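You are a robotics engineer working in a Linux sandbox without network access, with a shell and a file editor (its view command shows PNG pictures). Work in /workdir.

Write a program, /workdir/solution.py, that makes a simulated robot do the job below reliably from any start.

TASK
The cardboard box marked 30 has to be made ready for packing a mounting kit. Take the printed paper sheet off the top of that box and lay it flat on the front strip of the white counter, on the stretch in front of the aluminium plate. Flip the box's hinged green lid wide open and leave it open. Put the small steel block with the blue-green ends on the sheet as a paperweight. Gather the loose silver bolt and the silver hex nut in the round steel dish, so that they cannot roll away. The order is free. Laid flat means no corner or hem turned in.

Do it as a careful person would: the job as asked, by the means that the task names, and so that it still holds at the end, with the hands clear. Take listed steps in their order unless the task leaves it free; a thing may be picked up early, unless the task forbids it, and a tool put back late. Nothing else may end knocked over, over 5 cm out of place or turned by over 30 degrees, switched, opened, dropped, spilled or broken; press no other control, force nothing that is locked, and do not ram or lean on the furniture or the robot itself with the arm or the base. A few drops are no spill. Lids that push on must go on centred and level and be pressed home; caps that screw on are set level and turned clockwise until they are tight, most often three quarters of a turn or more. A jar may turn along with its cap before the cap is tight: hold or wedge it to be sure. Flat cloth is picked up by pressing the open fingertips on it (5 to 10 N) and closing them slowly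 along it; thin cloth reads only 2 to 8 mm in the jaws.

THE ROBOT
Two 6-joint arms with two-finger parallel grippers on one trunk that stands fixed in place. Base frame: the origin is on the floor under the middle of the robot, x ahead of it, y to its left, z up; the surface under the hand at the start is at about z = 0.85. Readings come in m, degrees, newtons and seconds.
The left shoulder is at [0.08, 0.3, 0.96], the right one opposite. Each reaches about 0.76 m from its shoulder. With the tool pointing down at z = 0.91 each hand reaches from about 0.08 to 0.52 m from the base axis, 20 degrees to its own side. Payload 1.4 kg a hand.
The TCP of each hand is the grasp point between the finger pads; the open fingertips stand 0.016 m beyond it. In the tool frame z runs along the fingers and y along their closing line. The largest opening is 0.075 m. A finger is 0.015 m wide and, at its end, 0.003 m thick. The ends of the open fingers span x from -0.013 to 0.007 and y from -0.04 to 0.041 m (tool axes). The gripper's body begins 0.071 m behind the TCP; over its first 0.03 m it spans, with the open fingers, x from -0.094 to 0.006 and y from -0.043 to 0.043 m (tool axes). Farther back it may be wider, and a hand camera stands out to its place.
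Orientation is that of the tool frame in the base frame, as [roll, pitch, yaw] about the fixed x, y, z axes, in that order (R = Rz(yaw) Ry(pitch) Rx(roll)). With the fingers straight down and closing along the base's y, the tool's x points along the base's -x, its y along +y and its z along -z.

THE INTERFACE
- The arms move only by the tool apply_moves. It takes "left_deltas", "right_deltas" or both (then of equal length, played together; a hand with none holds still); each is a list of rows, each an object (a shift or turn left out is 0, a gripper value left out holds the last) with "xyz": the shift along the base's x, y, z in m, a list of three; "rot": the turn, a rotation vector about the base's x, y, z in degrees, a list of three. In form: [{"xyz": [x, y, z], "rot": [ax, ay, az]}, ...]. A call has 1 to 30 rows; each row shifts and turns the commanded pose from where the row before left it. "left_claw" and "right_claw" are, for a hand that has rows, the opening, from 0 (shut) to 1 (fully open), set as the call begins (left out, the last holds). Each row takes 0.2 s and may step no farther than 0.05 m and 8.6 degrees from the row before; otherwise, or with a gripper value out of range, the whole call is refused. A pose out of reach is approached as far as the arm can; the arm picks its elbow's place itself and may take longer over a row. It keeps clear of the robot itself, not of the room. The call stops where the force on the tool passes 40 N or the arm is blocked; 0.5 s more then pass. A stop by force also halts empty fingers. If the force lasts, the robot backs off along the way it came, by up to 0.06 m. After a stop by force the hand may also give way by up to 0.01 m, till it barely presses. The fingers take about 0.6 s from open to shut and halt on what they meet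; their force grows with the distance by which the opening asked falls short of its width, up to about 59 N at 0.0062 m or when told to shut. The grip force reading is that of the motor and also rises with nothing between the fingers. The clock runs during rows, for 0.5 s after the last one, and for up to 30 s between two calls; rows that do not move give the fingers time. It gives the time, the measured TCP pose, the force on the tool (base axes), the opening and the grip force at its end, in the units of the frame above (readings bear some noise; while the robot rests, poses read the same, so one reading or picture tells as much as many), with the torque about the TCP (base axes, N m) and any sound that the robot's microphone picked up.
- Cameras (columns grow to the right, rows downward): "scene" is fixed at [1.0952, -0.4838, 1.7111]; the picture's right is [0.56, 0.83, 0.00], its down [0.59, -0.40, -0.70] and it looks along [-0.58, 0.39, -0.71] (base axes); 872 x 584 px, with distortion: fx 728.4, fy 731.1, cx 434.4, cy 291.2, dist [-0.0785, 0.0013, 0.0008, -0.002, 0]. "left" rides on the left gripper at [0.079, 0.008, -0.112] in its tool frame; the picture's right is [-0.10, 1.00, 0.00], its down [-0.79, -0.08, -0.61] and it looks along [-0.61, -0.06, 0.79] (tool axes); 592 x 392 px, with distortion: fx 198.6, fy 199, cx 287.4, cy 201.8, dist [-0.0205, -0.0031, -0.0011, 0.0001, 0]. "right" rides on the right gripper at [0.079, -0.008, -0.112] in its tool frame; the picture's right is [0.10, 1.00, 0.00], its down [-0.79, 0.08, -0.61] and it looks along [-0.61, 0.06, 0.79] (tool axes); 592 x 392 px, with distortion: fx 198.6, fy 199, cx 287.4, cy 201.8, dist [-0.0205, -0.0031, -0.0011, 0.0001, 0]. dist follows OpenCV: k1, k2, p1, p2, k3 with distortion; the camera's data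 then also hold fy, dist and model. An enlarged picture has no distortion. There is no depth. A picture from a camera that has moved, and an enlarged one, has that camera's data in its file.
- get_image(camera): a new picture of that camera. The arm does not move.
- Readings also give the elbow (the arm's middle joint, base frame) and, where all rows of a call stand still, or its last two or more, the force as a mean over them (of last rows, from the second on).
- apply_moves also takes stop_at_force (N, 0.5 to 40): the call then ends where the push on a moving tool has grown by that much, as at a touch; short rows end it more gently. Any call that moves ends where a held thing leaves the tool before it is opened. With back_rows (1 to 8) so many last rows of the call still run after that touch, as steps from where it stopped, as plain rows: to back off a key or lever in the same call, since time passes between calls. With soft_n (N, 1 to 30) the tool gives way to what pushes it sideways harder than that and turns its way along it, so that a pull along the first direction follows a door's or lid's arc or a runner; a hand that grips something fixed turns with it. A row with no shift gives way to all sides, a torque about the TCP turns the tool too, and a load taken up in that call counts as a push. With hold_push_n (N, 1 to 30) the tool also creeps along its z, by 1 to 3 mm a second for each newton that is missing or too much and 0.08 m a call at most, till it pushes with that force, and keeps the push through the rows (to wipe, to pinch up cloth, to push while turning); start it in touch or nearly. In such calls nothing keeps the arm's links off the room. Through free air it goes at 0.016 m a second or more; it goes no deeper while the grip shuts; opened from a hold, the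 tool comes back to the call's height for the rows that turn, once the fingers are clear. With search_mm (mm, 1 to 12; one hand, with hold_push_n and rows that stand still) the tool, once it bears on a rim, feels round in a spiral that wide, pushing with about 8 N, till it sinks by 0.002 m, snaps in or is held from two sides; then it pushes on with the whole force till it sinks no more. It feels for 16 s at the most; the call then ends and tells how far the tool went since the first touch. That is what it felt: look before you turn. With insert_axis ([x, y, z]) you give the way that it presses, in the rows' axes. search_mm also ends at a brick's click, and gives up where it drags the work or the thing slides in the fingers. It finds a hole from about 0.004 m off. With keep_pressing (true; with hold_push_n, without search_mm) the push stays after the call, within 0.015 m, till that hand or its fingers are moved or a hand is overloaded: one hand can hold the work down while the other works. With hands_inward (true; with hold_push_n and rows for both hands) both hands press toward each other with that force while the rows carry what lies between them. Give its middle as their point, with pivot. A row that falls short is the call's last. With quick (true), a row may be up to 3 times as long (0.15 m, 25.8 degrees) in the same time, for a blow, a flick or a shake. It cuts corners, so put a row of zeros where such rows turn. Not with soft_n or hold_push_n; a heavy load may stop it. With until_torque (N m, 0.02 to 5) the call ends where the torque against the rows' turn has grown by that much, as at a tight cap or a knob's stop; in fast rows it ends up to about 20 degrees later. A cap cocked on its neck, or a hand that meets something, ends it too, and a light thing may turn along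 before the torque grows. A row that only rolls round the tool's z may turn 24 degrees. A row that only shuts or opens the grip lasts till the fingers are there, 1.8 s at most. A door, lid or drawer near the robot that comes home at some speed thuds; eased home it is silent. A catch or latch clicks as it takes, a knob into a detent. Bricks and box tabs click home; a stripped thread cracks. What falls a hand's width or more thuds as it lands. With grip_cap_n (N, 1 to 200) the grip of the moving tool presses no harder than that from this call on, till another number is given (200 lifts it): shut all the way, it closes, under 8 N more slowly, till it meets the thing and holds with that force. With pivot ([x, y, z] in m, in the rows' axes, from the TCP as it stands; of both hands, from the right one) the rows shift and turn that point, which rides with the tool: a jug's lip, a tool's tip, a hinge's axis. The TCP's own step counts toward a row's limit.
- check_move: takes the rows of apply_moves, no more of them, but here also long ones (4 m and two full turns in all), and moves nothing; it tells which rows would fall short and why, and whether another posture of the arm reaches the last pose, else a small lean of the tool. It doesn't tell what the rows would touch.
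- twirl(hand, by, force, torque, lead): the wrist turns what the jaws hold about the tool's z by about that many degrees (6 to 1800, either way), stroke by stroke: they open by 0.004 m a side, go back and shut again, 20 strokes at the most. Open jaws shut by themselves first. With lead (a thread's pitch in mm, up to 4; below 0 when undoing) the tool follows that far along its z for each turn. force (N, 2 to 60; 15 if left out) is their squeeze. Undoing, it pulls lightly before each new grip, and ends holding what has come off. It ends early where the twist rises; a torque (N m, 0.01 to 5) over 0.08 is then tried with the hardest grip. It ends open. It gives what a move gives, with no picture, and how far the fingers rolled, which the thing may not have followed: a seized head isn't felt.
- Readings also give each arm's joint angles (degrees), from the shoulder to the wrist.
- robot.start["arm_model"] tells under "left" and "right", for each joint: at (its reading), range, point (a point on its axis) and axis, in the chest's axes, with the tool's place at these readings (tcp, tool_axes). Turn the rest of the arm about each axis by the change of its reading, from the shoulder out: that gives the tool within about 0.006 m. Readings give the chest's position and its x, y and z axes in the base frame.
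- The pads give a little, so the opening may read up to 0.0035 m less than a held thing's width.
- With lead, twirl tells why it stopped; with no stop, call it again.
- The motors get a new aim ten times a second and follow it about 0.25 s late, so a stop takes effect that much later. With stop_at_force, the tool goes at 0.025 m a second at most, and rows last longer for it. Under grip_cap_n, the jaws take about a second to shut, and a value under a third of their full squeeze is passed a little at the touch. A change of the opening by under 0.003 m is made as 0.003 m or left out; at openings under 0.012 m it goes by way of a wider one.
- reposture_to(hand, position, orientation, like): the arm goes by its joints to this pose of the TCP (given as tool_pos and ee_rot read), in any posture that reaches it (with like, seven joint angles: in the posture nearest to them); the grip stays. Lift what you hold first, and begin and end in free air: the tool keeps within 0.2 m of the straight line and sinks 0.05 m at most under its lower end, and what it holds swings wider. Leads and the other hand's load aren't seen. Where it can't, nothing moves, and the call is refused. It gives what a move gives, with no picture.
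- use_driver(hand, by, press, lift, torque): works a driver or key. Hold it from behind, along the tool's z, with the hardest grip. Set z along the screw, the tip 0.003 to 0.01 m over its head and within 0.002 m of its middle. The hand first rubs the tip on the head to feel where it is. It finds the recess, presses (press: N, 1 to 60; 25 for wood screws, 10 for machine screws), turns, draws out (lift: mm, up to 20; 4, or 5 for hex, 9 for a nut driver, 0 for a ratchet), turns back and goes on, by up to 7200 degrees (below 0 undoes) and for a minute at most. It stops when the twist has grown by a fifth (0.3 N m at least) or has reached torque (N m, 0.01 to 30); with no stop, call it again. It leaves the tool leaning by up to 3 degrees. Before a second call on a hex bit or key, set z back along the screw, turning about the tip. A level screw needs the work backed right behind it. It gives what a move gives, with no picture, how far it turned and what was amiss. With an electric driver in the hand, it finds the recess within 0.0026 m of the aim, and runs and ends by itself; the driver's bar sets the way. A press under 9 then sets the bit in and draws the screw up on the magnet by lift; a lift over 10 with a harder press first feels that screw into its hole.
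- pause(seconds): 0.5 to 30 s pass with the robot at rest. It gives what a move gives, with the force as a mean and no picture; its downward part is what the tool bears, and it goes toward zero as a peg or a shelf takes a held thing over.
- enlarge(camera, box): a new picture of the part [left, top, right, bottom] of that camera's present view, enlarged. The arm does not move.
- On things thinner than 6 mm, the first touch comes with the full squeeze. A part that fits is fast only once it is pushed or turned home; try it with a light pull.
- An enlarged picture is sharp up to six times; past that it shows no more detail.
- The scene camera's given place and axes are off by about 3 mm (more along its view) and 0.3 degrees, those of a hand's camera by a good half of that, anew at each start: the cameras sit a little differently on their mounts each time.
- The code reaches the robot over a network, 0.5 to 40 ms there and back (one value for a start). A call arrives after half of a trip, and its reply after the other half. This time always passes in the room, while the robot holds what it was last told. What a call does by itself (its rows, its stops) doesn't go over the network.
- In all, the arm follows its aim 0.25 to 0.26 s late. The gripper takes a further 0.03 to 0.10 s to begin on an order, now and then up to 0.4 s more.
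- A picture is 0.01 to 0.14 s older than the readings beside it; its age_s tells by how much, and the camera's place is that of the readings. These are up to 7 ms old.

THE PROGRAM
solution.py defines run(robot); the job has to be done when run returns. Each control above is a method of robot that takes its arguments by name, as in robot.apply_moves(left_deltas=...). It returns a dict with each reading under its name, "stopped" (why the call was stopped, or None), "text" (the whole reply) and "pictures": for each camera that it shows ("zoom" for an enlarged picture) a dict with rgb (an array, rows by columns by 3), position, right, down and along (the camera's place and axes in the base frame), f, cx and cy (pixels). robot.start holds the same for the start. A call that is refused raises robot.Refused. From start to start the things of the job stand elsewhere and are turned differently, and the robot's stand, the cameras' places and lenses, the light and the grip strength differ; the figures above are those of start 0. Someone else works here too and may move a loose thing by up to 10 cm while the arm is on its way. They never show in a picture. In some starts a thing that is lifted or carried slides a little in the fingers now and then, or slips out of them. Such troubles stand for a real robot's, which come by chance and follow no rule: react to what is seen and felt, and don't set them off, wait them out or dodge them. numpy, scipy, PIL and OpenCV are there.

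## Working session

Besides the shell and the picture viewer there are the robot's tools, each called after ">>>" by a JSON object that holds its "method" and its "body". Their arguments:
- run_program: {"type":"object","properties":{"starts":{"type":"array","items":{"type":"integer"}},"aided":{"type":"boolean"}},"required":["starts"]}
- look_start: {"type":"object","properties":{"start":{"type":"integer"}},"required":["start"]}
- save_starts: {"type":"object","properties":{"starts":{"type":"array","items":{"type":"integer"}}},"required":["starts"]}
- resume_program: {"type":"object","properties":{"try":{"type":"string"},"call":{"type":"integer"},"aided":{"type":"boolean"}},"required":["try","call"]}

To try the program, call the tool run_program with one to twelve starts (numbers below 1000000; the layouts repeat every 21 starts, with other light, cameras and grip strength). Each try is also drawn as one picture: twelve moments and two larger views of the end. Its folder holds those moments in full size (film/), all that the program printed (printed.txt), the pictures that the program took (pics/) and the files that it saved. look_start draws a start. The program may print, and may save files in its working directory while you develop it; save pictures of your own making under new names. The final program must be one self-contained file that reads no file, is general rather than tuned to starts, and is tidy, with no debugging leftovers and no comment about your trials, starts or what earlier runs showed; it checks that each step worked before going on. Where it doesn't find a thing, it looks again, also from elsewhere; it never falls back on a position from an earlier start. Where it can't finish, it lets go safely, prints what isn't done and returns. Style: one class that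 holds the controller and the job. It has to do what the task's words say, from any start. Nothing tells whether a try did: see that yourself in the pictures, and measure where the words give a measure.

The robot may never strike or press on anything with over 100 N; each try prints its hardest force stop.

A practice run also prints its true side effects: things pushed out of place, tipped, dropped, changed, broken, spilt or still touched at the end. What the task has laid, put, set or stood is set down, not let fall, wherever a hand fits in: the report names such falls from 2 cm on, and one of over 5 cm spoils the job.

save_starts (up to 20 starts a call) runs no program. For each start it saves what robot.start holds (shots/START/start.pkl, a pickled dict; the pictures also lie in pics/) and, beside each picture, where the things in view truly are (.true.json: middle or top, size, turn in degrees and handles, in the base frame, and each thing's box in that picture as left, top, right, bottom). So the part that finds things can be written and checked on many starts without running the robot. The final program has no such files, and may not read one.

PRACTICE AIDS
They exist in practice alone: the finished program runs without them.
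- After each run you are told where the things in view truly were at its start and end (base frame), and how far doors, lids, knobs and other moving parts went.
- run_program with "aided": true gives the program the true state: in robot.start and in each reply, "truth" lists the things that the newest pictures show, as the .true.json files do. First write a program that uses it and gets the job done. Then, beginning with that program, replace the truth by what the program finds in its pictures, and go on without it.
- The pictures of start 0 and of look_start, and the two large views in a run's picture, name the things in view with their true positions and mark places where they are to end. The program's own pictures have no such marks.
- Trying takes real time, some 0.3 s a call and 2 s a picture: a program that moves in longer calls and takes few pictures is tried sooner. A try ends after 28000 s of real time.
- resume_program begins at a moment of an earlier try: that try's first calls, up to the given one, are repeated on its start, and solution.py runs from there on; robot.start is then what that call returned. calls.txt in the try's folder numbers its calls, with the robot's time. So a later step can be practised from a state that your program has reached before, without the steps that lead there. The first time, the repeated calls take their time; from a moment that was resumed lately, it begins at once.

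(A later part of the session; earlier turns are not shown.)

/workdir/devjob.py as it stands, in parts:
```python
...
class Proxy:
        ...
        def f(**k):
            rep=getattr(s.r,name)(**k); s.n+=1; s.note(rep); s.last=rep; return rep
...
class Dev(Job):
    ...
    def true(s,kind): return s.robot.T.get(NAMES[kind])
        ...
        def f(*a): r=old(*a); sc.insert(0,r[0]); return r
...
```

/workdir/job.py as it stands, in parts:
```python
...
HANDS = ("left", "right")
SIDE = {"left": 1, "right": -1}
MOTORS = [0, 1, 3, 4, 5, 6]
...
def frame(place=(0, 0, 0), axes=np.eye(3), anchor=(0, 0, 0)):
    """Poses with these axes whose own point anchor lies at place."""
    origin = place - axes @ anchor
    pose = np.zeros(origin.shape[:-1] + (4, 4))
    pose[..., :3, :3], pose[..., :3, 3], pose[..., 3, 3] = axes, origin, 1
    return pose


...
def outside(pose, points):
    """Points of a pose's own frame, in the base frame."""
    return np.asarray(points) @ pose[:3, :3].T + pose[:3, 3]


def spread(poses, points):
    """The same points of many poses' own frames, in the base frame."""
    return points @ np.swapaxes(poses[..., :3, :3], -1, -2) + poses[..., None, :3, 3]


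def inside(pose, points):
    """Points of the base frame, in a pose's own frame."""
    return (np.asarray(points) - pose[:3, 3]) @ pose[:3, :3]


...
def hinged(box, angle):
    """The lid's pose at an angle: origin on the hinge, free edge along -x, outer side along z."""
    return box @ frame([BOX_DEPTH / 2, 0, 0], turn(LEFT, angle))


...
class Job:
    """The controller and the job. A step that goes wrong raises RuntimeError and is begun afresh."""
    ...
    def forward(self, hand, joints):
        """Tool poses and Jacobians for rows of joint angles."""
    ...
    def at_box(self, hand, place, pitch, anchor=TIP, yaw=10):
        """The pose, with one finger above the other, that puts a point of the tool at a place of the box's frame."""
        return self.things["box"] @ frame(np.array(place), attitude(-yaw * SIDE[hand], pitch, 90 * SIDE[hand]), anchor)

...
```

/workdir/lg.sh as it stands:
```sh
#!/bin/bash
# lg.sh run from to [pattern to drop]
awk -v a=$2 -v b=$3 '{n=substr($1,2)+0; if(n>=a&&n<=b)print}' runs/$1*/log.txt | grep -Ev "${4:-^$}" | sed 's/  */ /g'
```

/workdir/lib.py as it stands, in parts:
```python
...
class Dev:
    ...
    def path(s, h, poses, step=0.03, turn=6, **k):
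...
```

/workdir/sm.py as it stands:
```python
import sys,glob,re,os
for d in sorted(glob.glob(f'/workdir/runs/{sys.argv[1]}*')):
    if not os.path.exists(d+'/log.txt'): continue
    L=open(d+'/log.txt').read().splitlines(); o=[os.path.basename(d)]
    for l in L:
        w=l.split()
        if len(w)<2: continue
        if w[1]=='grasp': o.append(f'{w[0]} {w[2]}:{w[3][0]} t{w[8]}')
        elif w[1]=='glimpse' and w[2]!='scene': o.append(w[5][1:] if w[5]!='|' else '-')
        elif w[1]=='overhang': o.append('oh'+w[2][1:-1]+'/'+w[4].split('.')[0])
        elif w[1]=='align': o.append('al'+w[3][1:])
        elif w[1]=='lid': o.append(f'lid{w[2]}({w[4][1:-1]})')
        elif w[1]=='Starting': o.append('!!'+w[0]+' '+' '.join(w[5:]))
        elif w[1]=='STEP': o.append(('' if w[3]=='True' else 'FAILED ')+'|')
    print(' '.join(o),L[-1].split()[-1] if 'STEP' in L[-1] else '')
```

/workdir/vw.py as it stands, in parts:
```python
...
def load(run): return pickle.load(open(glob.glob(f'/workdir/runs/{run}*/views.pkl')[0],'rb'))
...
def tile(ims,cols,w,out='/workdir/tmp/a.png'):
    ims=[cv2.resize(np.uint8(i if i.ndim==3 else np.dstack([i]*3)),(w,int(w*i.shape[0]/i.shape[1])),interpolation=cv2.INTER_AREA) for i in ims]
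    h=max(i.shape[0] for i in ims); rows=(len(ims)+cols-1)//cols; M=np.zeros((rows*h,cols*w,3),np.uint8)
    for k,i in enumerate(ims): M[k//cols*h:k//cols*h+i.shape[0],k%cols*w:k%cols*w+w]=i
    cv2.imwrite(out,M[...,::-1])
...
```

View /workdir/start0/pics/000_scene.png

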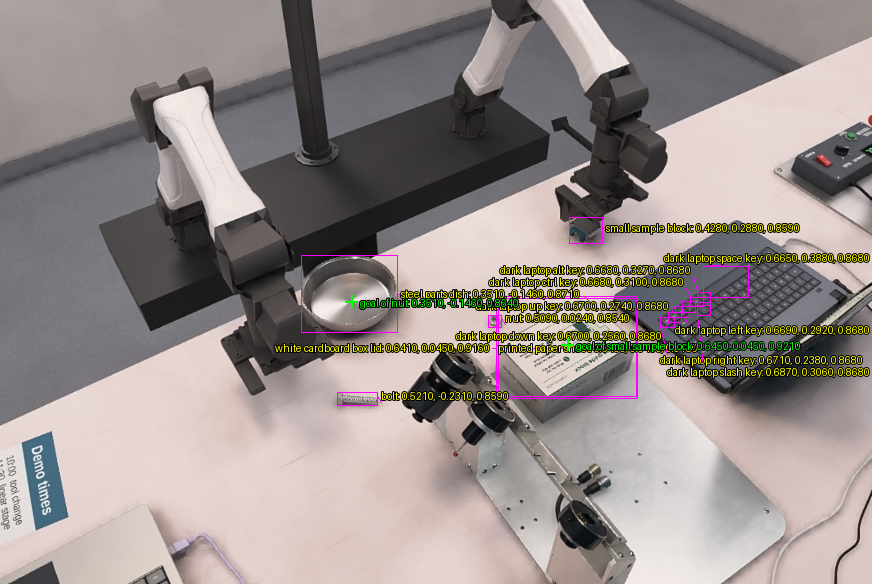

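```bash
cd /workdir; grep -n "def slide_sheet" -A45 tmp/job_c4.py; cat solution.py; ls runs | tail -30; ./lg.sh 030 0 400 | tail -70
```

```text
791:    def slide_sheet(self, hand):
792-        """Stroke the sheet forward with the upper finger's pad until its edge can be gripped."""
793-        pad, front = TIP + FULL / 2 * SIDE[hand] * LEFT, -BOX_DEPTH / 2
794-
795-        def above(depth, height):
796-            """A pose for the pad, to that side of the sheet's middle which lags behind."""
797-            sheet = np.linalg.inv(self.things["box"]) @ self.things["sheet"]
798-            lane = np.clip(sheet[1, 3] - np.clip(0.006 * heading(sheet), -0.04, 0.04), -0.06, 0.06)
799-            return self.at_box(hand, [front + depth, lane, height], 42, pad)
800-
801-        def reach():
802-            return inside(self.things["box"], outside(self.pose(hand), pad))[0] - front
803-
804-        self.travel(hand, above(-0.03, 0.06), FULL)
805-        self.follow(hand, [above(0, 0.04)])
806-        self.align(hand, ["box", "sheet"])
807-        back = -self.things["box"][:3, 0]
808-        for _ in range(8):
809-            missing = OVERHANG - self.overhang(hand)
810-            if missing < 0.006:
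811-                return
812-            self.settle(hand, above(0.044, 0.018))
813-            self.touch(hand, 0.03, 0.25 * back)
814-            end = max(reach() - missing, 0.018)
815-            for _ in range(12):
816-                if reach() < end + 0.002:
817-                    break
818-                self.nudge(hand, 0.006 * back, 0.003)
819-            self.follow(hand, [moved(self.aim[hand], (self.pose(hand) - self.aim[hand])[:3, 3] * 0.6 + 0.01 * UP)], 0.01)
820-            self.nudge(hand, 0.035 * UP)
821-            self.follow(hand, [above(0, 0.04)])
822-        raise RuntimeError("the sheet does not slide")
823-
824-    def grip_sheet(self, hand):
825-        """Take the jutting edge of the sheet between the fingers and draw the sheet off the box."""
826-        def by_edge(depth, height, pitch=78):
827-            edge = inside(self.things["box"], outside(self.things["sheet"], [-SHEET_DEPTH / 2, 0, 0]))
828-            return self.at_box(hand, [edge[0] + depth, edge[1], height], pitch)
829-
830-        self.follow(hand, [by_edge(-0.03, 0.02, 50), by_edge(-0.02, 0.0)])
831-        self.grip(hand, 0.036)
832-        before = self.things["box"]
833-        self.align(hand)
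834-        self.things["sheet"] = self.things["box"] @ np.linalg.inv(before) @ self.things["sheet"]
835-        self.settle(hand, by_edge(-0.01, -0.002))
836-        lead = (self.aim[hand] - self.pose(hand))[:3, 3]
import sys; sys.path.insert(0,'/workdir')
import devjob,job,exp
exp.Exp.plan=[(90,42,0.075,0.04,0.018),(90,50,0.075,0.034,0.018),(90,56,0.068,0.026,0.018),(0,52,0.0,0.045,0.018),(0,52,0.06,0.045,0.012)]
def run(robot): devjob.main(robot,exp.Exp)
015_start14
015_start29
015_start3
015_start5
015_start9
016_start0
017_start0
018_start0
019_start0
020_start0
021_start0
022_start0
023_start10
023_start5
023_start6
023_start8
024_start10
024_start16
024_start5
024_start8
025_start8
026_start8
027_start8
028_start16
028_start8
029_start10
029_start12
029_start16
029_start8
030_start16
#1 withdraw l aim [249 354 1101] at 249.8 354.9 1099.2 rot [ 0.2 -0.3 0. ] op 74.9 F [-1 -3 -6]
#2 travel l aim [270 360 1030] at 270.9 360.6 1031.2 rot [0.1 0. 0. ] op 74.9 F [2 0 3]
#3 withdraw r aim [251 -354 1107] at 249.5 -353.6 1103.6 rot [ 0.4 0.1 -0. ] op 74.9 F [-1 2 -4]
#4 travel r aim [270 -360 1030] at 268.0 -358.6 1028.9 rot [0.1 0.3 0.2] op 74.9 F [ 1 -1 2]
#5 glimpse scene box 0.19 0.88 [694 97 917] 0; 0.24 [718 88 917] -0 | true None
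#6 glimpse scene box 0.015 0.84 [694 97 917] 0; 0.12 [690 91 917] -89 | true None
#7 glimpse scene sheet 0.03 0.85 [695 97 918] 0; 0.35 [665 112 851] -0 | true ('[695 95 918]', None)
#8 travel l aim [584 98 979] at 582.1 100.6 978.2 rot [-0.5 0.5 -0.2] op 74.9 F [-5 3 -1]
#9 align left 0.79 dz [2] [ 0.2 -0.3 -0. ] box [697 96] 0.7 | true ('[696 95]', 0.0) -0.0
#11 travel l aim [644 102 989] at 643.2 100.4 993.8 rot [-0.1 -0.6 -0.3] op 74.9 F [-2 1 0]
#13 stroke l aim [644 102 922] at 644.4 99.8 931.4 rot [-0.2 -0.7 -0.3] op 74.9 F [-3 0 1]
#14 touch l aim [643 102 918] at 642.9 100.4 925.3 rot [-0.1 -0.5 -0.3] op 74.9 F [-4 2 0]
#15 touch l aim [641 102 914] at 641.1 100.8 918.3 rot [ 0. -0.3 -0.3] op 74.9 F [ 3 -1 2]
#16 touch l aim [640 102 910] at 641.3 100.6 915.9 rot [-0.1 -0.4 -0.3] op 74.9 F [ 3 -2 1]
#17 touch l aim [639 102 906] at 639.6 100.5 910.7 rot [ 0. -0.4 -0.3] op 74.9 F [ 2 -2 2]
#18 touch l aim [638 102 902] at 640.1 100.5 907.7 rot [-0.1 -0.7 -0.3] op 74.9 F [ 3 -1 1]
#19 touch l aim [637 102 898] at 641.1 99.6 906.4 rot [-0.5 -1.4 -0.3] op 74.9 F [ 5 -2 2]
#20 touch l aim [635 102 894] at 642.4 98.7 905.4 rot [-0.7 -2.1 -0.3] op 74.9 F [ 2 -2 1]
#21 touch l aim [634 102 890] at 644.2 97.8 904.7 rot [-0.9 -3. -0.2] op 74.9 F [ 9 -4 -1]
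#22 stroke l aim [633 102 887] at 644.9 98.3 904.0 rot [-1. -3.6 -0.2] op 74.9 F [ 5 -2 3]
#24 stroke l aim [627 102 887] at 641.4 99.1 903.6 rot [-1. -3.9 -0.1] op 74.9 F [ 5 -2 4]
#25 stroke l aim [621 101 887] at 635.7 99.5 904.0 rot [-1. -4.1 0. ] op 74.9 F [ 7 -2 0]
#26 stroke l aim [615 101 887] at 629.5 99.8 903.8 rot [-1. -4. 0.] op 74.9 F [ 6 -1 -1]
#28 stroke l aim [630 100 909] at 629.4 100.6 913.1 rot [ 0.2 -0.6 -0.3] op 74.9 F [-6 3 -1]
#29 stroke l aim [630 100 989] at 630.3 101.7 977.5 rot [ 0.8 0.8 -0.3] op 74.9 F [-7 3 -4]
#30 STROKE 90 42 0.075 len [15] press [17] tilt 46 gain press/stroke/lift [-5 2 -0] at [698 96] dyaw -358.1
#31 travel l aim [640 101 984] at 640.1 99.2 974.8 rot [ 0.1 1.3 -0.6] op 74.9 F [ 0 0 -1]
#33 stroke l aim [640 101 917] at 640.4 98.0 924.0 rot [-0.6 -0.2 -0.7] op 74.9 F [ 0 -1 2]
#34 touch l aim [639 101 913] at 640.2 97.8 920.1 rot [-0.6 -0.3 -0.7] op 74.9 F [ 0 -1 2]
#35 touch l aim [638 101 909] at 638.4 98.6 914.3 rot [-0.4 -0.1 -0.7] op 74.9 F [1 0 3]
#36 touch l aim [636 101 905] at 637.2 99.1 910.6 rot [-0.4 -0.1 -0.7] op 74.9 F [1 0 3]
#37 touch l aim [635 101 901] at 637.7 99.2 908.7 rot [-0.6 -0.4 -0.7] op 74.9 F [ 5 -2 1]
#38 touch l aim [634 101 897] at 636.2 98.7 904.2 rot [-0.5 -0.2 -0.7] op 74.9 F [0 0 3]
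#39 touch l aim [633 101 893] at 636.3 98.9 902.0 rot [-0.6 -0.6 -0.7] op 74.9 F [ 3 -1 2]
#40 touch l aim [632 101 889] at 636.5 98.6 900.1 rot [-0.8 -1.1 -0.7] op 74.9 F [0 0 2]
#41 touch l aim [630 101 885] at 637.0 98.6 899.9 rot [-1. -1.8 -0.7] op 74.9 F [ 1 -2 2]
#42 touch l aim [629 101 881] at 637.2 97.9 899.1 rot [-1.1 -2.2 -0.7] op 74.9 F [-1 0 3]
#44 stroke l aim [623 101 881] at 636.2 97.3 898.6 rot [-1.1 -3.7 -0.4] op 74.9 F [ 5 -3 0]
#45 stroke l aim [617 101 881] at 630.4 98.2 898.8 rot [-0.9 -3.8 -0.3] op 74.9 F [ 6 -3 -2]
#46 stroke l aim [611 101 881] at 624.4 98.8 898.2 rot [-0.9 -3.9 -0.2] op 74.9 F [ 5 -2 0]
#47 stroke l aim [605 101 881] at 618.5 99.1 898.7 rot [-0.9 -3.9 -0.2] op 74.9 F [ 4 -3 0]
#49 stroke l aim [618 99 904] at 618.6 100.1 905.2 rot [ 0.5 -0.2 -0.6] op 74.9 F [-5 3 0]
#50 stroke l aim [618 99 984] at 618.6 100.3 972.5 rot [ 0.7 0.9 -0.6] op 74.9 F [-4 2 -4]
#51 STROKE 90 50 0.075 len [19] press [18] tilt 54 gain press/stroke/lift [-1 2 -0] at [697 95] dyaw -0.3
#52 travel l aim [636 101 983] at 635.6 98.6 982.3 rot [-0.2 0.1 -0.6] op 68.0 F [ 3 -2 1]
#54 stroke l aim [636 101 916] at 637.3 99.6 924.4 rot [-0.4 -0.6 -0.5] op 68.0 F [-3 1 2]
#55 touch l aim [635 101 912] at 636.8 99.5 920.3 rot [-0.4 -0.6 -0.5] op 68.0 F [-1 -1 2]
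#56 touch l aim [634 101 908] at 635.6 100.0 916.6 rot [-0.4 -0.6 -0.5] op 68.0 F [1 0 3]
#57 touch l aim [632 101 904] at 634.4 99.6 911.5 rot [-0.3 -0.5 -0.6] op 68.0 F [1 0 2]
#58 touch l aim [631 100 900] at 632.3 100.2 907.6 rot [-0.4 -0.6 -0.6] op 68.0 F [1 0 2]
#59 touch l aim [630 100 896] at 632.2 100.5 904.0 rot [-0.4 -0.5 -0.6] op 68.0 F [0 0 2]
#60 touch l aim [629 100 892] at 631.5 100.3 899.7 rot [-0.4 -0.6 -0.6] op 68.0 F [0 0 2]
#61 touch l aim [628 100 888] at 631.7 99.5 899.4 rot [-0.6 -1.1 -0.7] op 68.0 F [0 0 2]
#62 touch l aim [626 100 884] at 632.0 99.0 899.0 rot [-1. -1.8 -0.7] op 68.0 F [ 4 -2 2]
#63 stroke l aim [625 100 881] at 631.9 98.6 898.5 rot [-1.2 -2.2 -0.7] op 68.0 F [ 4 -2 2]
#65 stroke l aim [619 100 881] at 630.6 98.5 897.4 rot [-1.5 -3.3 -0.5] op 68.0 F [0 1 2]
#66 stroke l aim [613 100 881] at 624.7 99.3 897.8 rot [-1.3 -3.4 -0.5] op 68.0 F [ 6 -2 0]
#67 stroke l aim [607 100 881] at 619.0 99.1 897.9 rot [-1.3 -3.5 -0.3] op 68.0 F [ 4 -1 0]
#68 stroke l aim [601 100 881] at 612.5 99.4 897.4 rot [-1.3 -3.5 -0.3] op 68.0 F [ 3 -1 0]
#70 stroke l aim [612 99 902] at 613.9 101.3 900.4 rot [ 0.2 -0.5 -0.2] op 68.0 F [-1 0 -2]
#71 stroke l aim [612 99 982] at 612.8 101.4 971.3 rot [ 0.7 0.7 -0.4] op 68.0 F [-4 2 -3]
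#72 STROKE 90 56 0.068 len [20] press [16] tilt 60 gain press/stroke/lift [-1 18 -0] at [680 98] dyaw 3.2
#73 travel l aim [636 112 958] at 636.3 111.7 958.5 rot [0. 0. 0.] op 0.0 F [ 5 -2 -1]
```

```bash
cd /workdir; ./lg.sh 029_start8 203 230 | cut -c1-150; python3 sm.py 029; sed -n 213,222p runs/029_start8/calls.txt | cut -c1-400
```

```text
#204 catch_lid r aim [676 -108 997] at 674.3 -106.5 994.5 rot [ 0.4 -0.5 -0.3] op 0.0 F [-3 0 0]
#205 catch_lid r aim [599 -108 997] at 601.0 -109.5 991.1 rot [-0.2 -0.3 0.1] op 0.0 F [ 3 1 -4]
#206 see_lid r aim [594 -107 972] at 593.8 -110.1 976.1 rot [-0. -1.1 -0.3] op 0.0 F [-6 -3 0]
#207 align right 0.71 dz [7] [-0.2 -1.2 -0. ] box [718 -102] -0.6 | true ('[711 -103]', 0.0) 44.3
#208 lid 48 true (44.3, '[766 -103 918]')
#209 sweep_lid r aim [610 -69 946] at 610.8 -71.8 947.2 rot [0.2 0.2 0.2] op 0.0 F [-3 -2 3]
#210 sweep_lid r aim [625 -68 942] at 622.4 -67.7 943.4 rot [ 0.5 -0.4 0.1] op 0.0 F [-5 -1 2]
#211 sweep_lid r aim [647 -69 942] at 645.4 -69.3 944.1 rot [ 0.5 -0.4 -0.1] op 0.0 F [-7 -4 4]
#212 sweep_lid r aim [678 -70 941] at 676.2 -70.4 942.8 rot [ 0.6 -0.5 -0.2] op 0.0 F [-5 -2 2]
#213 sweep_lid r aim [779 -71 976] at 778.5 -70.9 982.4 rot [ 0. -1. -0.1] op 0.0 F [-10 -3 1]
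#214 sweep_lid r aim [783 -72 980] at 782.9 -71.5 979.6 rot [0. 0. 0.] op 0.0 F [2 1 0]
#215 sweep_lid r aim [768 -75 949] at 767.7 -75.1 948.5 rot [0. 0. 0.] op 0.0 F [ 5 4 -3]
#215 Starting a step afresh: the right hand was stopped (out of reach).
#216 withdraw r aim [767 -76 982] at 766.9 -75.6 982.0 rot [0. 0. 0.] op 0.0 F [-3 -1 1]
#217 travel r aim [764 -77 978] at 763.8 -76.6 977.7 rot [0. 0. 0.] op 0.0 F [-1 -1 -1]
#217 Starting a step afresh: the right hand was stopped (out of reach).
#218 withdraw r aim [763 -78 987] at 762.6 -77.5 986.5 rot [0. 0. 0.] op 0.0 F [ 2 2 -3]
#219 travel r aim [751 -83 983] at 751.1 -83.4 983.3 rot [0. 0. 0.] op 0.0 F [4 3 0]
#219 Starting a step afresh: the right hand was stopped (out of reach).
#220 withdraw r aim [750 -84 989] at 749.5 -84.4 988.5 rot [0. 0. 0.] op 0.0 F [-5 -2 -1]
#221 travel r aim [695 -199 1074] at 695.2 -198.7 1074.0 rot [0. 0. 0.] op 0.0 F [-1 0 2]
#221 Starting a step afresh: the right hand was stopped (out of reach).
#222 withdraw r aim [694 -200 1067] at 693.8 -199.7 1066.6 rot [0. 0. 0.] op 0.0 F [-4 -1 1]
#223 travel r aim [691 -200 1056] at 691.3 -200.2 1056.1 rot [0. 0. 0.] op 0.0 F [-1 0 0]
#223 Starting a step afresh: the right hand was stopped (out of reach).
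#223 STEP open_lid False t=349 real=823
#224 withdraw r aim [691 -200 1045] at 691.4 -200.0 1044.9 rot [0. 0. 0.] op 0.0 F [ 2 1 -3]
#225 travel r aim [690 -200 1062] at 690.0 -200.4 1061.9 rot [0. 0. 0.] op 0.0 F [6 2 1]
#225 Starting a step afresh: the right hand was stopped (out of reach).
029_start10 #13 bolt:r t31 .82 .76 .75 !!#39 the right hand was stopped (stopped in row 9 (right hand): the held thing left the tool; the commanded pose is now the measured one). #50 bolt:r t30 .90 .86 !!#65 the bolt is not between the fingers. #74 bolt:l t40 .68 .45 .40 !!#92 the dish is not where it was. #118 bolt:r t31 #118 bolt:r t20 - !!#121 the bolt is not where it was. FAILED | #136 nut:l t20 .88 .94 .58 .57 .91 | al.82 oh-3/-1 oh-10/5 oh-1/12 oh12/3 oh0/-1 !!#246 the sheet does not slide. al.49 !!#253 the sheet is not where it was. al.70 oh-3/3 oh6/1 oh15/-6 oh28/-4 oh30/-5 al.71 | al.81 lid0(-0.0) al.79 al.76 lid45(41.6) al.76 lid150(139.3) | #366 block:l t25 .82 .80 | #418 bolt:r t20 #418 bolt:r t10 - !!#421 the bolt is not where it was. 
029_start12 #13 bolt:r t5 .89 .85 .53 .45 .40 !!#33 the dish is not where it was. .28 .30 .28 .26 .21 .26 .26 .23 .23 .21 .18 !!#88 the dish is nowhere to be seen. .28 .30 .28 .27 .23 .27 .25 .26 .25 .20 .19 !!#118 the dish is nowhere to be seen. .29 .31 .26 .27 .22 .27 .26 .25 .23 .21 .19 !!#148 the dish is nowhere to be seen. .28 .30 .26 .27 .23 .28 .26 .25 .21 .22 .18 !!#178 the dish is nowhere to be seen. FAILED | .28 .31 .27 .26 .22 .21 .26 .26 .22 .21 .18 !!#209 the dish is nowhere to be seen. .28 .30 .25 .27 .22 .27 .27 .24 .22 .20 .19 !!#239 the dish is nowhere to be seen. 
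029_start16 #14 bolt:r t30 .73 .83 .57 .64 | #50 nut:r t25 .74 .89 .96 .53 .70 | al.79 oh-3/0 oh0/0 oh7/-7 oh12/-5 oh16/-6 !!#163 the sheet does not slide. al.63 oh19/-2 oh18/-6 oh17/-5 oh22/-8 oh25/-6 !!#241 the sheet does not slide. al.65 oh28/-9 oh28/-14 oh36/-1 al.66 | al.80 lid0(-0.0) al.77 al.78 lid48(46.2) al.78 lid165(163.6) | #325 block:l t10 .85 .78 | | | | | | 
029_start8 #14 bolt:r t35 .68 .86 .87 .56 .56 .62 | #60 nut:r t10 .84 .96 .50 .49 .57 | al.82 oh-2/-0 oh14/-0 oh8/-3 oh23/3 oh16/-3 !!#167 the sheet does not slide. al.41 oh29/-0 al.49 | al.80 lid0(-0.0) al.66 al.71 lid48(44.3) !!#215 the right hand was stopped (out of reach). !!#217 the right hand was stopped (out of reach). !!#219 the right hand was stopped (out of reach). !!#221 the right hand was stopped (out of reach). !!#223 the right hand was stopped (out of reach). FAILED | !!#225 the right hand was stopped (out of reach). 
213 338.7 s apply_moves
214 339.6 s apply_moves
215 340.9 s apply_moves
216 341.8 s apply_moves
217 342.6 s apply_moves
218 343.5 s apply_moves
219 344.4 s apply_moves
220 345.2 s apply_moves
221 347.5 s apply_moves
222 348.2 s apply_moves
```

```bash
cd /workdir; ./lg.sh 029_start10 10 135 touch | cut -c1-170 | head -100
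```

```text
#10 glimpse scene bolt 0.19 0.71 [593 -51 850] 135; 0.59 [404 -151 850] -160; 0.50 [617 -144 850] -115 | true ('[590 -51 859]', -47.0)
#11 glimpse scene bolt 0.19 0.47 [698 545 850] 85; 0.39 [532 484 850] 180; 0.38 [625 325 850] -75 | true ('[590 -51 859]', -47.0)
#12 glimpse scene bolt 0.015 0.69 [593 -51 850] 135 | true ('[590 -51 859]', -47.0)
#13 glimpse scene bolt 0.015 0.46 [419 -143 850] -145 | true ('[590 -51 859]', -47.0)
#13 grasp bolt right [587 -54 876] tilt 31 lean 30 yaw 130 cost 50
#14 travel r aim [587 -54 946] at 583.7 -57.9 948.2 rot [-0.5 0.3 0.1] op 40.0 F [-8 -3 -2]
#15 straddle r aim [587 -54 913] at 588.1 -55.9 922.0 rot [-0.2 -0.6 0.1] op 40.0 F [ 0 -1 1]
#16 glimpse right bolt 0.04 0.82 [587 -53 850] 125; 0.59 [627 -30 850] -95 | true ('[590 -51 859]', -47.0)
#17 straddle r aim [581 -55 884] at 582.1 -54.2 891.2 rot [ 0.3 -0.3 0.4] op 40.0 F [-3 -3 1]
#26 glimpse right bolt 0.03 0.76 [597 -59 850] 125 | true ('[590 -51 859]', -47.0)
#27 straddle r aim [582 -54 921] at 582.1 -55.6 907.7 rot [-0.4 1. -0.1] op 40.0 F [-1 0 -2]
#28 straddle r aim [589 -61 884] at 591.3 -60.2 891.8 rot [ 0.2 -0.6 0.1] op 40.0 F [-5 -2 0]
#35 glimpse right bolt 0.03 0.75 [598 -60 850] 125 | true ('[590 -51 859]', -47.0)
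#36 pick r aim [589 -61 849] at 594.1 -59.6 870.0 rot [ 0.9 -1.7 0.2] op 20.0 F [-1 0 6]
#37 grip r aim [589 -61 849] at 594.5 -59.1 868.7 rot [ 1. -1.8 0.3] op 8.1 F [-3 -1 4]
#38 pick r aim [589 -61 889] at 586.2 -61.7 877.5 rot [-0.3 1.4 0.1] op 8.1 F [ 9 3 -2]
#39 travel r aim [494 -27 924] at 493.9 -26.6 923.9 rot [0. 0. 0.] op 0.0 F [-2 -1 -1]
#39 Starting a step afresh: the right hand was stopped (stopped in row 9 (right hand): the held thing left the tool; the commanded pose is now the measured one).
#40 grip r aim [494 -27 924] at 494.2 -27.1 923.8 rot [ 0.1 0.1 -0.1] op 15.0 F [1 0 0]
#41 withdraw r aim [470 -37 992] at 470.8 -36.9 982.5 rot [-0.4 0.8 0.2] op 15.0 F [ 3 1 -1]
#42 travel r aim [270 -360 1030] at 274.3 -357.8 1030.8 rot [-0.1 -0.4 -0.2] op 15.0 F [1 2 0]
#43 glimpse scene dish 0.03 0.49 [442 -14 892] 0 | true ('[407 -50 871]', -70.0)
#44 glimpse scene bolt 0.03 0.29 [568 -45 850] 130 | true ('[549 -24 855]', -53.0)
#45 glimpse scene bolt 0.19 0.56 [698 250 850] 0; 0.45 [517 141 850] -140; 0.43 [709 349 850] 90 | true ('[549 -24 855]', -53.0)
#46 glimpse scene bolt 0.19 0.60 [404 -151 850] -160; 0.51 [548 -25 850] -35; 0.51 [616 -147 850] -115 | true ('[549 -24 855]', -53.0)
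#47 glimpse scene bolt 0.19 0.44 [698 544 850] 85; 0.41 [533 526 850] -175; 0.38 [520 484 850] -5 | true ('[549 -24 855]', -53.0)
#48 glimpse scene bolt 0.015 0.48 [399 -153 850] 20 | true ('[549 -24 855]', -53.0)
#49 glimpse scene bolt 0.015 0.75 [551 -25 850] 125 | true ('[549 -24 855]', -53.0)
#50 glimpse scene bolt 0.015 0.52 [619 -142 850] -115 | true ('[549 -24 855]', -53.0)
#50 grasp bolt right [547 -30 875] tilt 30 lean 30 yaw 137 cost 67
#51 travel r aim [547 -30 945] at 546.3 -33.8 947.2 rot [-0.4 -0.1 -0.1] op 40.0 F [-6 -3 -2]
#52 straddle r aim [547 -30 912] at 549.9 -32.7 920.5 rot [ 0. -1. -0.2] op 40.0 F [2 0 3]
#53 glimpse right bolt 0.04 0.90 [544 -26 850] 120 | true ('[549 -24 855]', -53.0)
#54 straddle r aim [540 -30 883] at 539.6 -30.8 885.8 rot [0.1 0.1 0.4] op 40.0 F [2 1 0]
#62 glimpse right bolt 0.03 0.86 [550 -27 850] 120 | true ('[549 -24 855]', -53.0)
#63 pick r aim [540 -30 849] at 542.3 -29.3 869.7 rot [ 1. -0.8 0.3] op 20.0 F [ 2 -1 7]
#64 grip r aim [540 -30 849] at 546.2 -28.6 863.6 rot [ 1.5 -1.9 -0.1] op 0.0 F [-2 -1 2]
#65 pick r aim [540 -30 889] at 538.0 -31.7 879.3 rot [ 0.3 1.2 -0.1] op 0.0 F [ 0 0 -3]
#65 Starting a step afresh: the bolt is not between the fingers.
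#66 grip r aim [540 -30 889] at 538.4 -31.8 880.9 rot [-0. 0.8 -0.2] op 15.0 F [ 2 1 -2]
#67 withdraw r aim [521 -47 957] at 521.2 -44.1 951.9 rot [-0.1 0.3 -0.2] op 15.0 F [1 0 0]
#68 travel r aim [270 -360 1030] at 272.7 -358.0 1030.7 rot [ 0.1 -0.9 -0. ] op 15.0 F [2 1 2]
#69 glimpse scene dish 0.03 0.48 [442 -14 892] 0 | true ('[407 -50 871]', -70.0)
#70 glimpse scene bolt 0.03 0.40 [580 3 850] -35 | true ('[582 7 859]', -57.0)
#71 glimpse scene bolt 0.19 0.58 [704 250 850] 0; 0.46 [514 144 850] -130; 0.45 [709 349 850] 95 | true ('[582 7 859]', -57.0)
#72 glimpse scene bolt 0.19 0.82 [584 8 850] 125; 0.60 [416 -145 850] -150; 0.52 [338 -150 850] 150 | true ('[582 7 859]', -57.0)
#73 glimpse scene bolt 0.19 0.44 [698 539 850] 85; 0.41 [533 526 850] -175; 0.38 [626 326 850] -80 | true ('[582 7 859]', -57.0)
#74 glimpse scene bolt 0.015 0.80 [584 8 850] 125 | true ('[582 7 859]', -57.0)
#74 grasp bolt left [578 13 865] tilt 40 lean 0 yaw 137 cost 58
#75 travel l aim [578 13 935] at 577.5 14.3 938.5 rot [0.3 0.5 1.1] op 40.0 F [-6 3 -1]
#76 straddle l aim [578 13 902] at 580.4 13.0 911.2 rot [-0.1 -0.2 0.6] op 40.0 F [ 3 -1 2]
#77 glimpse left bolt 0.04 0.68 [581 8 850] 125; 0.49 [618 3 850] 90; 0.49 [618 2 850] 90 | true ('[582 7 859]', -57.0)
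#78 straddle l aim [575 13 873] at 576.9 14.5 880.7 rot [-0.1 -0.2 0.6] op 40.0 F [2 0 1]
#87 glimpse left bolt 0.03 0.45 [603 -9 850] -25; 0.45 [569 20 850] -45 | true ('[582 7 859]', -57.0)
#88 pick l aim [575 13 845] at 577.2 11.0 865.0 rot [-0.9 -0.5 0.2] op 20.0 F [1 0 7]
#89 grip l aim [575 13 845] at 579.3 9.7 865.3 rot [-1.2 -1.1 0.1] op 8.1 F [0 0 5]
#90 pick l aim [575 13 885] at 570.9 15.0 871.0 rot [0.6 1.7 0.2] op 8.1 F [-2 1 -4]
#91 travel l aim [437 -8 923] at 437.9 -2.4 916.0 rot [1. 1.2 0.7] op 8.1 F [ 4 -2 0]
#92 glimpse left dish 0.13 0.40 [409 -49 892] 0 | true ('[407 -50 871]', -70.0)
#92 Starting a step afresh: the dish is not where it was.
#108 grip l aim [437 -8 863] at 442.5 -11.6 879.5 rot [-1.2 -1.7 0.2] op 23.1 F [-3 2 4]
#109 withdraw l aim [418 18 927] at 419.3 15.1 925.6 rot [0.2 0.2 0.6] op 23.3 F [ 4 -2 0]
#110 travel l aim [270 360 1030] at 273.6 360.8 1031.4 rot [ 0.1 -0.2 -0.2] op 23.3 F [ 2 -1 1]
#111 glimpse scene dish 0.03 0.49 [442 -13 892] 0 | true ('[407 -49 871]', -71.0)
#112 glimpse scene bolt 0.03 | true ('[443 -21 873]', -53.0)
#113 glimpse scene bolt 0.19 0.58 [710 249 850] 180; 0.46 [514 144 850] -130; 0.42 [709 349 850] 95 | true ('[443 -21 873]', -53.0)
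#114 glimpse scene bolt 0.19 0.61 [404 -151 850] -160; 0.49 [616 -147 850] -115; 0.47 [653 -81 850] 55 | true ('[443 -21 873]', -53.0)
#115 glimpse scene bolt 0.19 0.43 [697 557 850] -70; 0.40 [697 482 850] 100; 0.40 [535 484 850] 180 | true ('[443 -21 873]', -53.0)
#116 glimpse scene bolt 0.015 0.47 [406 -149 850] -155 | true ('[443 -21 873]', -53.0)
#117 glimpse scene bolt 0.015 0.52 [617 -145 850] -110 | true ('[443 -21 873]', -53.0)
#118 glimpse scene bolt 0.015 0.42 [513 149 850] -120 | true ('[443 -21 873]', -53.0)
#118 grasp bolt right [610 -145 876] tilt 31 lean -30 yaw -105 cost 85
#118 grasp bolt right [612 -145 873] tilt 20 lean 20 yaw 94 cost 334
#119 travel r aim [610 -145 946] at 607.6 -144.7 948.8 rot [ 0.6 0.1 -0.2] op 40.0 F [-4 0 0]
#120 straddle r aim [610 -145 913] at 609.6 -144.5 917.6 rot [ 0.6 -0.2 -0.1] op 40.0 F [5 2 4]
#121 glimpse right bolt 0.04 | true ('[443 -21 873]', -53.0)
#121 Starting a step afresh: the bolt is not where it was.
#122 withdraw r aim [584 -145 981] at 586.2 -143.6 975.9 rot [ 0.4 -0. 0.4] op 40.0 F [6 3 2]
#123 travel r aim [270 -360 1030] at 274.6 -360.9 1031.4 rot [-0.5 -0.5 0.2] op 40.0 F [2 0 2]
#124 glimpse scene dish 0.03 0.49 [442 -13 892] 0 | true ('[407 -49 871]', -71.0)
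#125 glimpse scene bolt 0.19 0.58 [710 249 850] 180; 0.46 [514 144 850] -130; 0.42 [709 349 850] 95 | true ('[443 -21 873]', -53.0)
#126 glimpse scene bolt 0.19 0.60 [406 -150 850] -160; 0.50 [616 -147 850] -115; 0.47 [656 -76 850] 55 | true ('[443 -21 873]', -53.0)
#127 glimpse scene bolt 0.19 0.44 [698 542 850] 85; 0.42 [521 523 850] 5; 0.40 [535 484 850] 180 | true ('[443 -21 873]', -53.0)
#128 glimpse scene bolt 0.015 0.47 [419 -143 850] -145 | true ('[443 -21 873]', -53.0)
#129 glimpse scene bolt 0.015 0.43 [513 149 850] -120 | true ('[443 -21 873]', -53.0)
#130 glimpse scene bolt 0.015 0.45 [488 110 850] 55 | true ('[443 -21 873]', -53.0)
#130 STEP bolt False t=155 real=320
#131 glimpse scene dish 0.03 0.49 [442 -13 892] 0 | true ('[407 -49 871]', -71.0)
#132 glimpse scene nut 0.19 0.69 [496 124 850] 0; 0.31 [685 249 850] 0; 0.29 [712 247 850] 0 | true ('[497 126 854]', -106.0)
#133 glimpse scene nut 0.19 0.88 [497 125 850] 0; 0.50 [649 -214 850] 0; 0.44 [688 -216 850] 0 | true ('[497 126 854]', -106.0)
#134 glimpse scene nut 0.19 0.30 [509 523 850] 0; 0.28 [698 563 850] 0; 0.26 [617 625 850] 0 | true ('[497 126 854]', -106.0)
#135 glimpse scene nut 0.015 0.91 [497 126 850] 0 | true ('[497 126 854]', -106.0)
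```

```bash
cd /workdir; cat t_plan.py | head -30; cat > tmp/t_reach.py <<'E'
import sys,pickle; sys.path.insert(0,'/workdir')
from job import *
class R: pass
r=R(); r.start=pickle.load(open('tmp/start8.pkl','rb')); j=Job(r)
print({h:np.array(r.start['arm_model'][h]['range'])[MOTORS].tolist() for h in HANDS})
def ik(hand,poses):
    limits=np.array(r.start['arm_model'][hand]['range'])[MOTORS].T
    low,high=limits; joints=np.tile([0.0,30,90,20,90,0],(len(poses),1))
    for _ in range(200):
        reached,jac=j.forward(hand,joints)
        tw=Rotation.from_matrix(poses[:,:3,:3]@reached[:,:3,:3].transpose(0,2,1)).as_rotvec()
        e=np.hstack([(poses-reached)[:,:3,3],0.2*tw]); f=jac.transpose(0,2,1)
        st=np.degrees(f@np.linalg.solve(jac@f+1e-3*np.eye(6),e[...,None]))[...,0]
        joints=np.clip(joints+st/np.maximum(1,np.abs(st).max(1,keepdims=True)/10),low,high)
    return joints,np.linalg.norm(e,axis=1)
for hand,y in (('right',-.103),('left',.095)):
  j.things['box']=frame(np.array([.711,y,.917]))
  for yaw in (12,20):
   for lane in (.035,.06):
    st=[(110,.06,80),(125,.055,75),(140,.045,68),(125,.045,80),(140,.035,75),(160,.03,70),(160,.03,75),(160,.03,80),(165,.025,72)]
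    P=np.array([j.at_box(hand,outside(hinged(np.eye(4),a),[-rr,lane*SIDE[hand],0]),p,yaw=yaw) for a,rr,p in st])
    J,e=ik(hand,P); print(hand,yaw,lane,' '.join(f'{s}:{q[2]:.0f}/{x*1000:.0f}' for s,q,x in zip(st,J,e)))
  print('cam',outside(P[0],[.079,0,-.112]),P[0][:3,3])
E
python3 tmp/t_reach.py
```

```text
import pickle,json,time,sys,glob
from types import SimpleNamespace
import job; from job import *
from devjob import NAMES,mm
def make(n):
    st=pickle.load(open(f'shots/{n}/start.pkl','rb')); j=Job(SimpleNamespace(start=st))
    T={}
    for f in glob.glob(f'shots/{n}/pics/*.true.json')+glob.glob(f'shots/{n}/*.true.json'):
        d=json.load(open(f)); 
        for t in (d if isinstance(d,list) else d.get('things',[])): T[t['name']]=t
    for k,z in (('nut',COUNTER),('bolt',COUNTER),('block',COUNTER),('dish',RIM),('sheet',BOX_TOP)):
        if NAMES[k] in T: t=T[NAMES[k]]; j.things[k]=frame([*t['centre'][:2],z],turn(UP,t.get('yaw',0) if k!='sheet' else 0))
    j.things['box']=j.bench=j.things['sheet']
    return j
if __name__=='__main__':
  for n in (0,3,4,5,6,7,8,9,10,11,12,14,15,16,18,19):
    j=make(n); out=f'{n} box{mm(j.bench[:2,3])} dish{mm(j.things["dish"][:2,3])}'; t0=time.time()
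    for k in ('bolt','nut'):
        if k not in j.things: out+=' no '+k; continue
        offsets = np.vstack([[0, 0, 0], (0.03 if k == "nut" else 0.014) * CIRCLE[::4]])
        goals=np.column_stack([[*j.things["dish"][:2, 3], DISH_FLOOR] + offsets, 200 * np.linalg.norm(offsets, axis=1)])
        try:
            h,g=j.plan_grasp(k,goals); c,d=j.plan_drops(h,k,g[None],goals)
            out+=f' | {k}{mm(g[:2,3])} {h[0]} tilt{np.degrees(np.arccos(-g[2,2])):.0f} lean{np.degrees(np.arcsin(g[2,1])):.0f} room{1000*j.room(g,PARTS[k].opening,[k]):.0f} drop{c[0]:.0f}'
            j.things[k]=frame([*d[0][:2,3],DISH_FLOOR],turn(UP,heading(d[0])))
        except RuntimeError as e: out+=f' | {e}'
    h=j.box_hand(); j.things['sheet']=moved(j.things['sheet'],spin=turn(UP,10)); c,l,sh=j.plan_layout(h); ctr=sh[:3,3]; out+=f' | lay {h[0]} {c:.0f} {mm(ctr[:2]-j.bench[:2,3])} yaw{heading(sh):.0f} p{np.degrees(np.arccos(-l[2,2])):.0f} jut{mm(j.jut(sh))}'
    if 'block' in j.things:
        try:
            h,g=j.plan_grasp('block',np.array([[*ctr[:2],COUNTER+.005,0]])); out+=f' | block{mm(g[:2,3])} {h[0]} tilt{np.degrees(np.arccos(-g[2,2])):.0f}'
{'left': [[-148.0, 173.0], [-88.0, 118.0], [2.0, 175.0], [-88.0, 88.0], [2.0, 178.0], [-118.0, 118.0]], 'right': [[-148.0, 173.0], [-88.0, 118.0], [2.0, 175.0], [-88.0, 88.0], [2.0, 178.0], [-118.0, 118.0]]}
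right 12 0.035 (110, 0.06, 80):58/0 (125, 0.055, 75):47/0 (140, 0.045, 68):32/0 (125, 0.045, 80):56/0 (140, 0.035, 75):52/0 (160, 0.03, 70):45/0 (160, 0.03, 75):52/0 (160, 0.03, 80):56/0 (165, 0.025, 72):51/0
right 12 0.06 (110, 0.06, 80):62/0 (125, 0.055, 75):52/0 (140, 0.045, 68):40/0 (125, 0.045, 80):60/0 (140, 0.035, 75):56/0 (160, 0.03, 70):50/0 (160, 0.03, 75):56/0 (160, 0.03, 80):60/0 (165, 0.025, 72):56/0
right 20 0.035 (110, 0.06, 80):61/0 (125, 0.055, 75):51/0 (140, 0.045, 68):39/0 (125, 0.045, 80):60/0 (140, 0.035, 75):56/0 (160, 0.03, 70):50/0 (160, 0.03, 75):56/0 (160, 0.03, 80):59/0 (165, 0.025, 72):55/0
right 20 0.06 (110, 0.06, 80):64/0 (125, 0.055, 75):55/0 (140, 0.045, 68):44/0 (125, 0.045, 80):63/0 (140, 0.035, 75):59/0 (160, 0.03, 70):54/0 (160, 0.03, 75):59/0 (160, 0.03, 80):62/0 (165, 0.025, 72):59/0
cam [ 0.69558748 -0.2803492   0.99560852] [ 0.77221454 -0.16838919  0.97615993]
left 12 0.035 (110, 0.06, 80):57/0 (125, 0.055, 75):45/0 (140, 0.045, 68):29/0 (125, 0.045, 80):55/0 (140, 0.035, 75):50/0 (160, 0.03, 70):43/0 (160, 0.03, 75):50/0 (160, 0.03, 80):54/0 (165, 0.025, 72):50/0
left 12 0.06 (110, 0.06, 80):61/0 (125, 0.055, 75):50/0 (140, 0.045, 68):38/0 (125, 0.045, 80):59/0 (140, 0.035, 75):55/0 (160, 0.03, 70):49/0 (160, 0.03, 75):55/0 (160, 0.03, 80):58/0 (165, 0.025, 72):54/0
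left 20 0.035 (110, 0.06, 80):60/0 (125, 0.055, 75):50/0 (140, 0.045, 68):37/0 (125, 0.045, 80):59/0 (140, 0.035, 75):55/0 (160, 0.03, 70):48/0 (160, 0.03, 75):54/0 (160, 0.03, 80):58/0 (165, 0.025, 72):54/0
left 20 0.06 (110, 0.06, 80):64/0 (125, 0.055, 75):54/0 (140, 0.045, 68):43/0 (125, 0.045, 80):62/0 (140, 0.035, 75):58/0 (160, 0.03, 70):53/0 (160, 0.03, 75):58/0 (160, 0.03, 80):61/0 (165, 0.025, 72):58/0
cam [0.69558748 0.2723492  0.99560852] [0.77221454 0.16038919 0.97615993]
```

```bash
cd /workdir; cat >> tmp/t_reach.py <<'E'
print()
j.things['box']=frame(np.array([.718,-.103,.917]))
for yaw in (12,20,28):
   for lane in (.035,.02):
    st=[(90,.065,85),(110,.06,80),(105,.05,85),(125,.04,82),(140,.035,80),(160,.03,78),(160,.03,72),(165,.025,75)]
    P=np.array([j.at_box('right',outside(hinged(np.eye(4),a),[-rr,lane,0]),p,yaw=yaw) for a,rr,p in st])
    J,e=ik('right',P); print(yaw,lane,' '.join(f'{s}:{q[2]:.0f}/{x*1000:.0f}' for s,q,x in zip(st,J,e)))
    pts=inside(j.things['box'],spread(P[-3],np.vstack([PALM,HAND_CAMERA,WRIST])))
    k=pts[:,1].argmin(); print('   rightmost',pts[k].round(3),' lowest',pts[pts[:,2].argmin()].round(3), 'cam',inside(j.things['box'],spread(P[-3],HAND_CAMERA)).round(3)[[0,-1]].tolist())
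E
python3 tmp/t_reach.py | tail -13; python3 - <<'E'
import json,glob
for f in glob.glob('/workdir/shots/8/pics/*scene.true.json'):
    d=json.load(open(f)); 
    for t in (d if isinstance(d,list) else d.get('things',[])):
        if 'key' not in t['name']: print(t['name'],t.get('centre'),t.get('size'))
E
```

```text
12 0.035 (90, 0.065, 85):53/0 (110, 0.06, 80):33/0 (105, 0.05, 85):45/0 (125, 0.04, 82):35/0 (140, 0.035, 80):28/0 (160, 0.03, 78):22/0 (160, 0.03, 72):14/6 (165, 0.025, 75):22/0
   rightmost [-0.03  -0.102  0.009]  lowest [-0.023  0.083 -0.014] cam [[-0.0, -0.081, 0.064], [-0.03, -0.102, 0.009]]
12 0.02 (90, 0.065, 85):57/0 (110, 0.06, 80):39/0 (105, 0.05, 85):50/0 (125, 0.04, 82):41/0 (140, 0.035, 80):36/0 (160, 0.03, 78):33/0 (160, 0.03, 72):14/1 (165, 0.025, 75):33/0
   rightmost [-0.03  -0.117  0.009]  lowest [-0.023  0.068 -0.014] cam [[-0.0, -0.096, 0.064], [-0.03, -0.117, 0.009]]
20 0.035 (90, 0.065, 85):59/0 (110, 0.06, 80):42/0 (105, 0.05, 85):52/0 (125, 0.04, 82):44/0 (140, 0.035, 80):39/0 (160, 0.03, 78):36/0 (160, 0.03, 72):22/0 (165, 0.025, 75):37/0
   rightmost [-0.01  -0.116  0.009]  lowest [-0.028  0.068 -0.014] cam [[0.017, -0.092, 0.064], [-0.01, -0.116, 0.009]]
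20 0.02 (90, 0.065, 85):62/0 (110, 0.06, 80):47/0 (105, 0.05, 85):55/0 (125, 0.04, 82):48/0 (140, 0.035, 80):44/0 (160, 0.03, 78):42/0 (160, 0.03, 72):32/0 (165, 0.025, 75):42/0
   rightmost [-0.01  -0.131  0.009]  lowest [-0.028  0.053 -0.014] cam [[0.017, -0.107, 0.064], [-0.01, -0.131, 0.009]]
28 0.035 (90, 0.065, 85):61/0 (110, 0.06, 80):46/0 (105, 0.05, 85):55/0 (125, 0.04, 82):47/0 (140, 0.035, 80):43/0 (160, 0.03, 78):41/0 (160, 0.03, 72):31/0 (165, 0.025, 75):41/0
   rightmost [ 0.012 -0.128  0.009]  lowest [-0.032  0.052 -0.014] cam [[0.035, -0.1, 0.064], [0.012, -0.128, 0.009]]
28 0.02 (90, 0.065, 85):64/0 (110, 0.06, 80):49/0 (105, 0.05, 85):58/0 (125, 0.04, 82):51/0 (140, 0.035, 80):47/0 (160, 0.03, 78):45/0 (160, 0.03, 72):36/0 (165, 0.025, 75):45/0
   rightmost [ 0.012 -0.143  0.009]  lowest [-0.032  0.037 -0.014] cam [[0.035, -0.115, 0.064], [0.012, -0.143, 0.009]]
printed paper sheet [0.695, -0.105, 0.918] None
counter front strip None [1.12, 0.25]
white cardboard box lid [0.691, -0.105, 0.916] None
small sample block [0.52, 0.132, 0.859] [0.05, 0.047, 0.019]
bolt [0.585, -0.433, 0.859] [0.058, 0.02, 0.017]
parts dish None [0.094, 0.094]
nut [0.494, -0.178, 0.854] [0.019, 0.016, 0.008]
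steel parts dish [0.42, -0.46, 0.871] [0.15, 0.146, 0.042]
dark laptop network plug [0.705, 0.394, 0.86] [0.013, 0.01, 0.04]
```

```bash
cd /workdir; cat > tmp/t_stat.py <<'E'
import re,glob,sys,numpy as np,collections
S=collections.defaultdict(list)
for f in sorted(glob.glob('/workdir/runs/0[2-9]*/log.txt')):
    if int(f.split('/')[-2][:3])<int(sys.argv[1]): continue
    for l in open(f):
        m=re.match(r'#(\d+) glimpse (\w+) (\w+) ([\d.]+) (.*)\| true \(\'\[(.*)\]\'',l)
        if not m: continue
        t=np.array(m[6].split(),float)
        for c in m[5].split(';')[:1]:
            mm=re.match(r'\s*([\d.]+) \[(.*)\]',c)
            if not mm: continue
            p=np.array(mm[2].split(),float); ok=np.linalg.norm((p-t)[:2])<22
            S[(m[3],'scene' if m[2]=='scene' else 'hand','wide' if float(m[4])>.15 else 'close',ok)].append(float(mm[1]))
for k in sorted(S):
    v=np.array(S[k]); print(k,len(v),np.percentile(v,[0,10,50,90,100]).round(2))
E
python3 tmp/t_stat.py 23; grep -h "glimpse [lr][a-z]* dish" runs/02[3-9]*/log.txt | awk '$5>0.33' | cut -c1-100 | head -30
```

```text
('block', 'hand', 'close', np.True_) 13 [0.56 0.69 0.8  0.85 0.86]
('block', 'scene', 'close', np.True_) 32 [0.55 0.59 0.74 0.8  0.8 ]
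('block', 'scene', 'wide', np.True_) 15 [0.48 0.52 0.57 0.62 0.63]
('bolt', 'hand', 'close', np.False_) 5 [0.25 0.33 0.47 0.59 0.59]
('bolt', 'hand', 'close', np.True_) 81 [0.43 0.65 0.76 0.88 0.91]
('bolt', 'scene', 'close', np.False_) 21 [0.29 0.34 0.46 0.52 0.53]
('bolt', 'scene', 'close', np.True_) 22 [0.4  0.61 0.9  0.94 0.95]
('bolt', 'scene', 'wide', np.False_) 40 [0.39 0.44 0.53 0.6  0.69]
('bolt', 'scene', 'wide', np.True_) 16 [0.66 0.67 0.83 0.93 0.93]
('box', 'hand', 'close', np.False_) 759 [0.15 0.19 0.25 0.34 0.4 ]
('box', 'scene', 'close', np.False_) 432 [0.22 0.24 0.4  0.42 0.45]
('box', 'scene', 'close', np.True_) 13 [0.8  0.8  0.82 0.84 0.87]
('box', 'scene', 'wide', np.False_) 295 [0.24 0.25 0.4  0.42 0.47]
('box', 'scene', 'wide', np.True_) 4 [0.87 0.87 0.87 0.88 0.89]
('dish', 'hand', 'close', np.False_) 66 [0.18 0.2  0.26 0.29 0.31]
('dish', 'hand', 'close', np.True_) 28 [0.4  0.48 0.56 0.63 0.68]
('dish', 'scene', 'close', np.False_) 28 [0.04 0.21 0.22 0.49 0.5 ]
('dish', 'scene', 'close', np.True_) 49 [0.54 0.54 0.62 0.64 0.69]
('dish', 'scene', 'wide', np.False_) 40 [0.19 0.19 0.21 0.26 0.5 ]
('dish', 'scene', 'wide', np.True_) 9 [0.63 0.63 0.64 0.66 0.68]
('nut', 'hand', 'close', np.True_) 69 [0.57 0.79 0.9  0.96 0.97]
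('nut', 'scene', 'close', np.False_) 1 [0.75 0.75 0.75 0.75 0.75]
('nut', 'scene', 'close', np.True_) 24 [0.66 0.68 0.95 0.96 0.97]
('nut', 'scene', 'wide', np.False_) 13 [0.3  0.31 0.42 0.49 0.54]
('nut', 'scene', 'wide', np.True_) 20 [0.62 0.72 0.9  0.94 0.97]
('sheet', 'scene', 'close', np.True_) 40 [0.61 0.69 0.84 0.86 0.89]
('sheet', 'scene', 'wide', np.True_) 1 [0.89 0.89 0.89 0.89 0.89]
```

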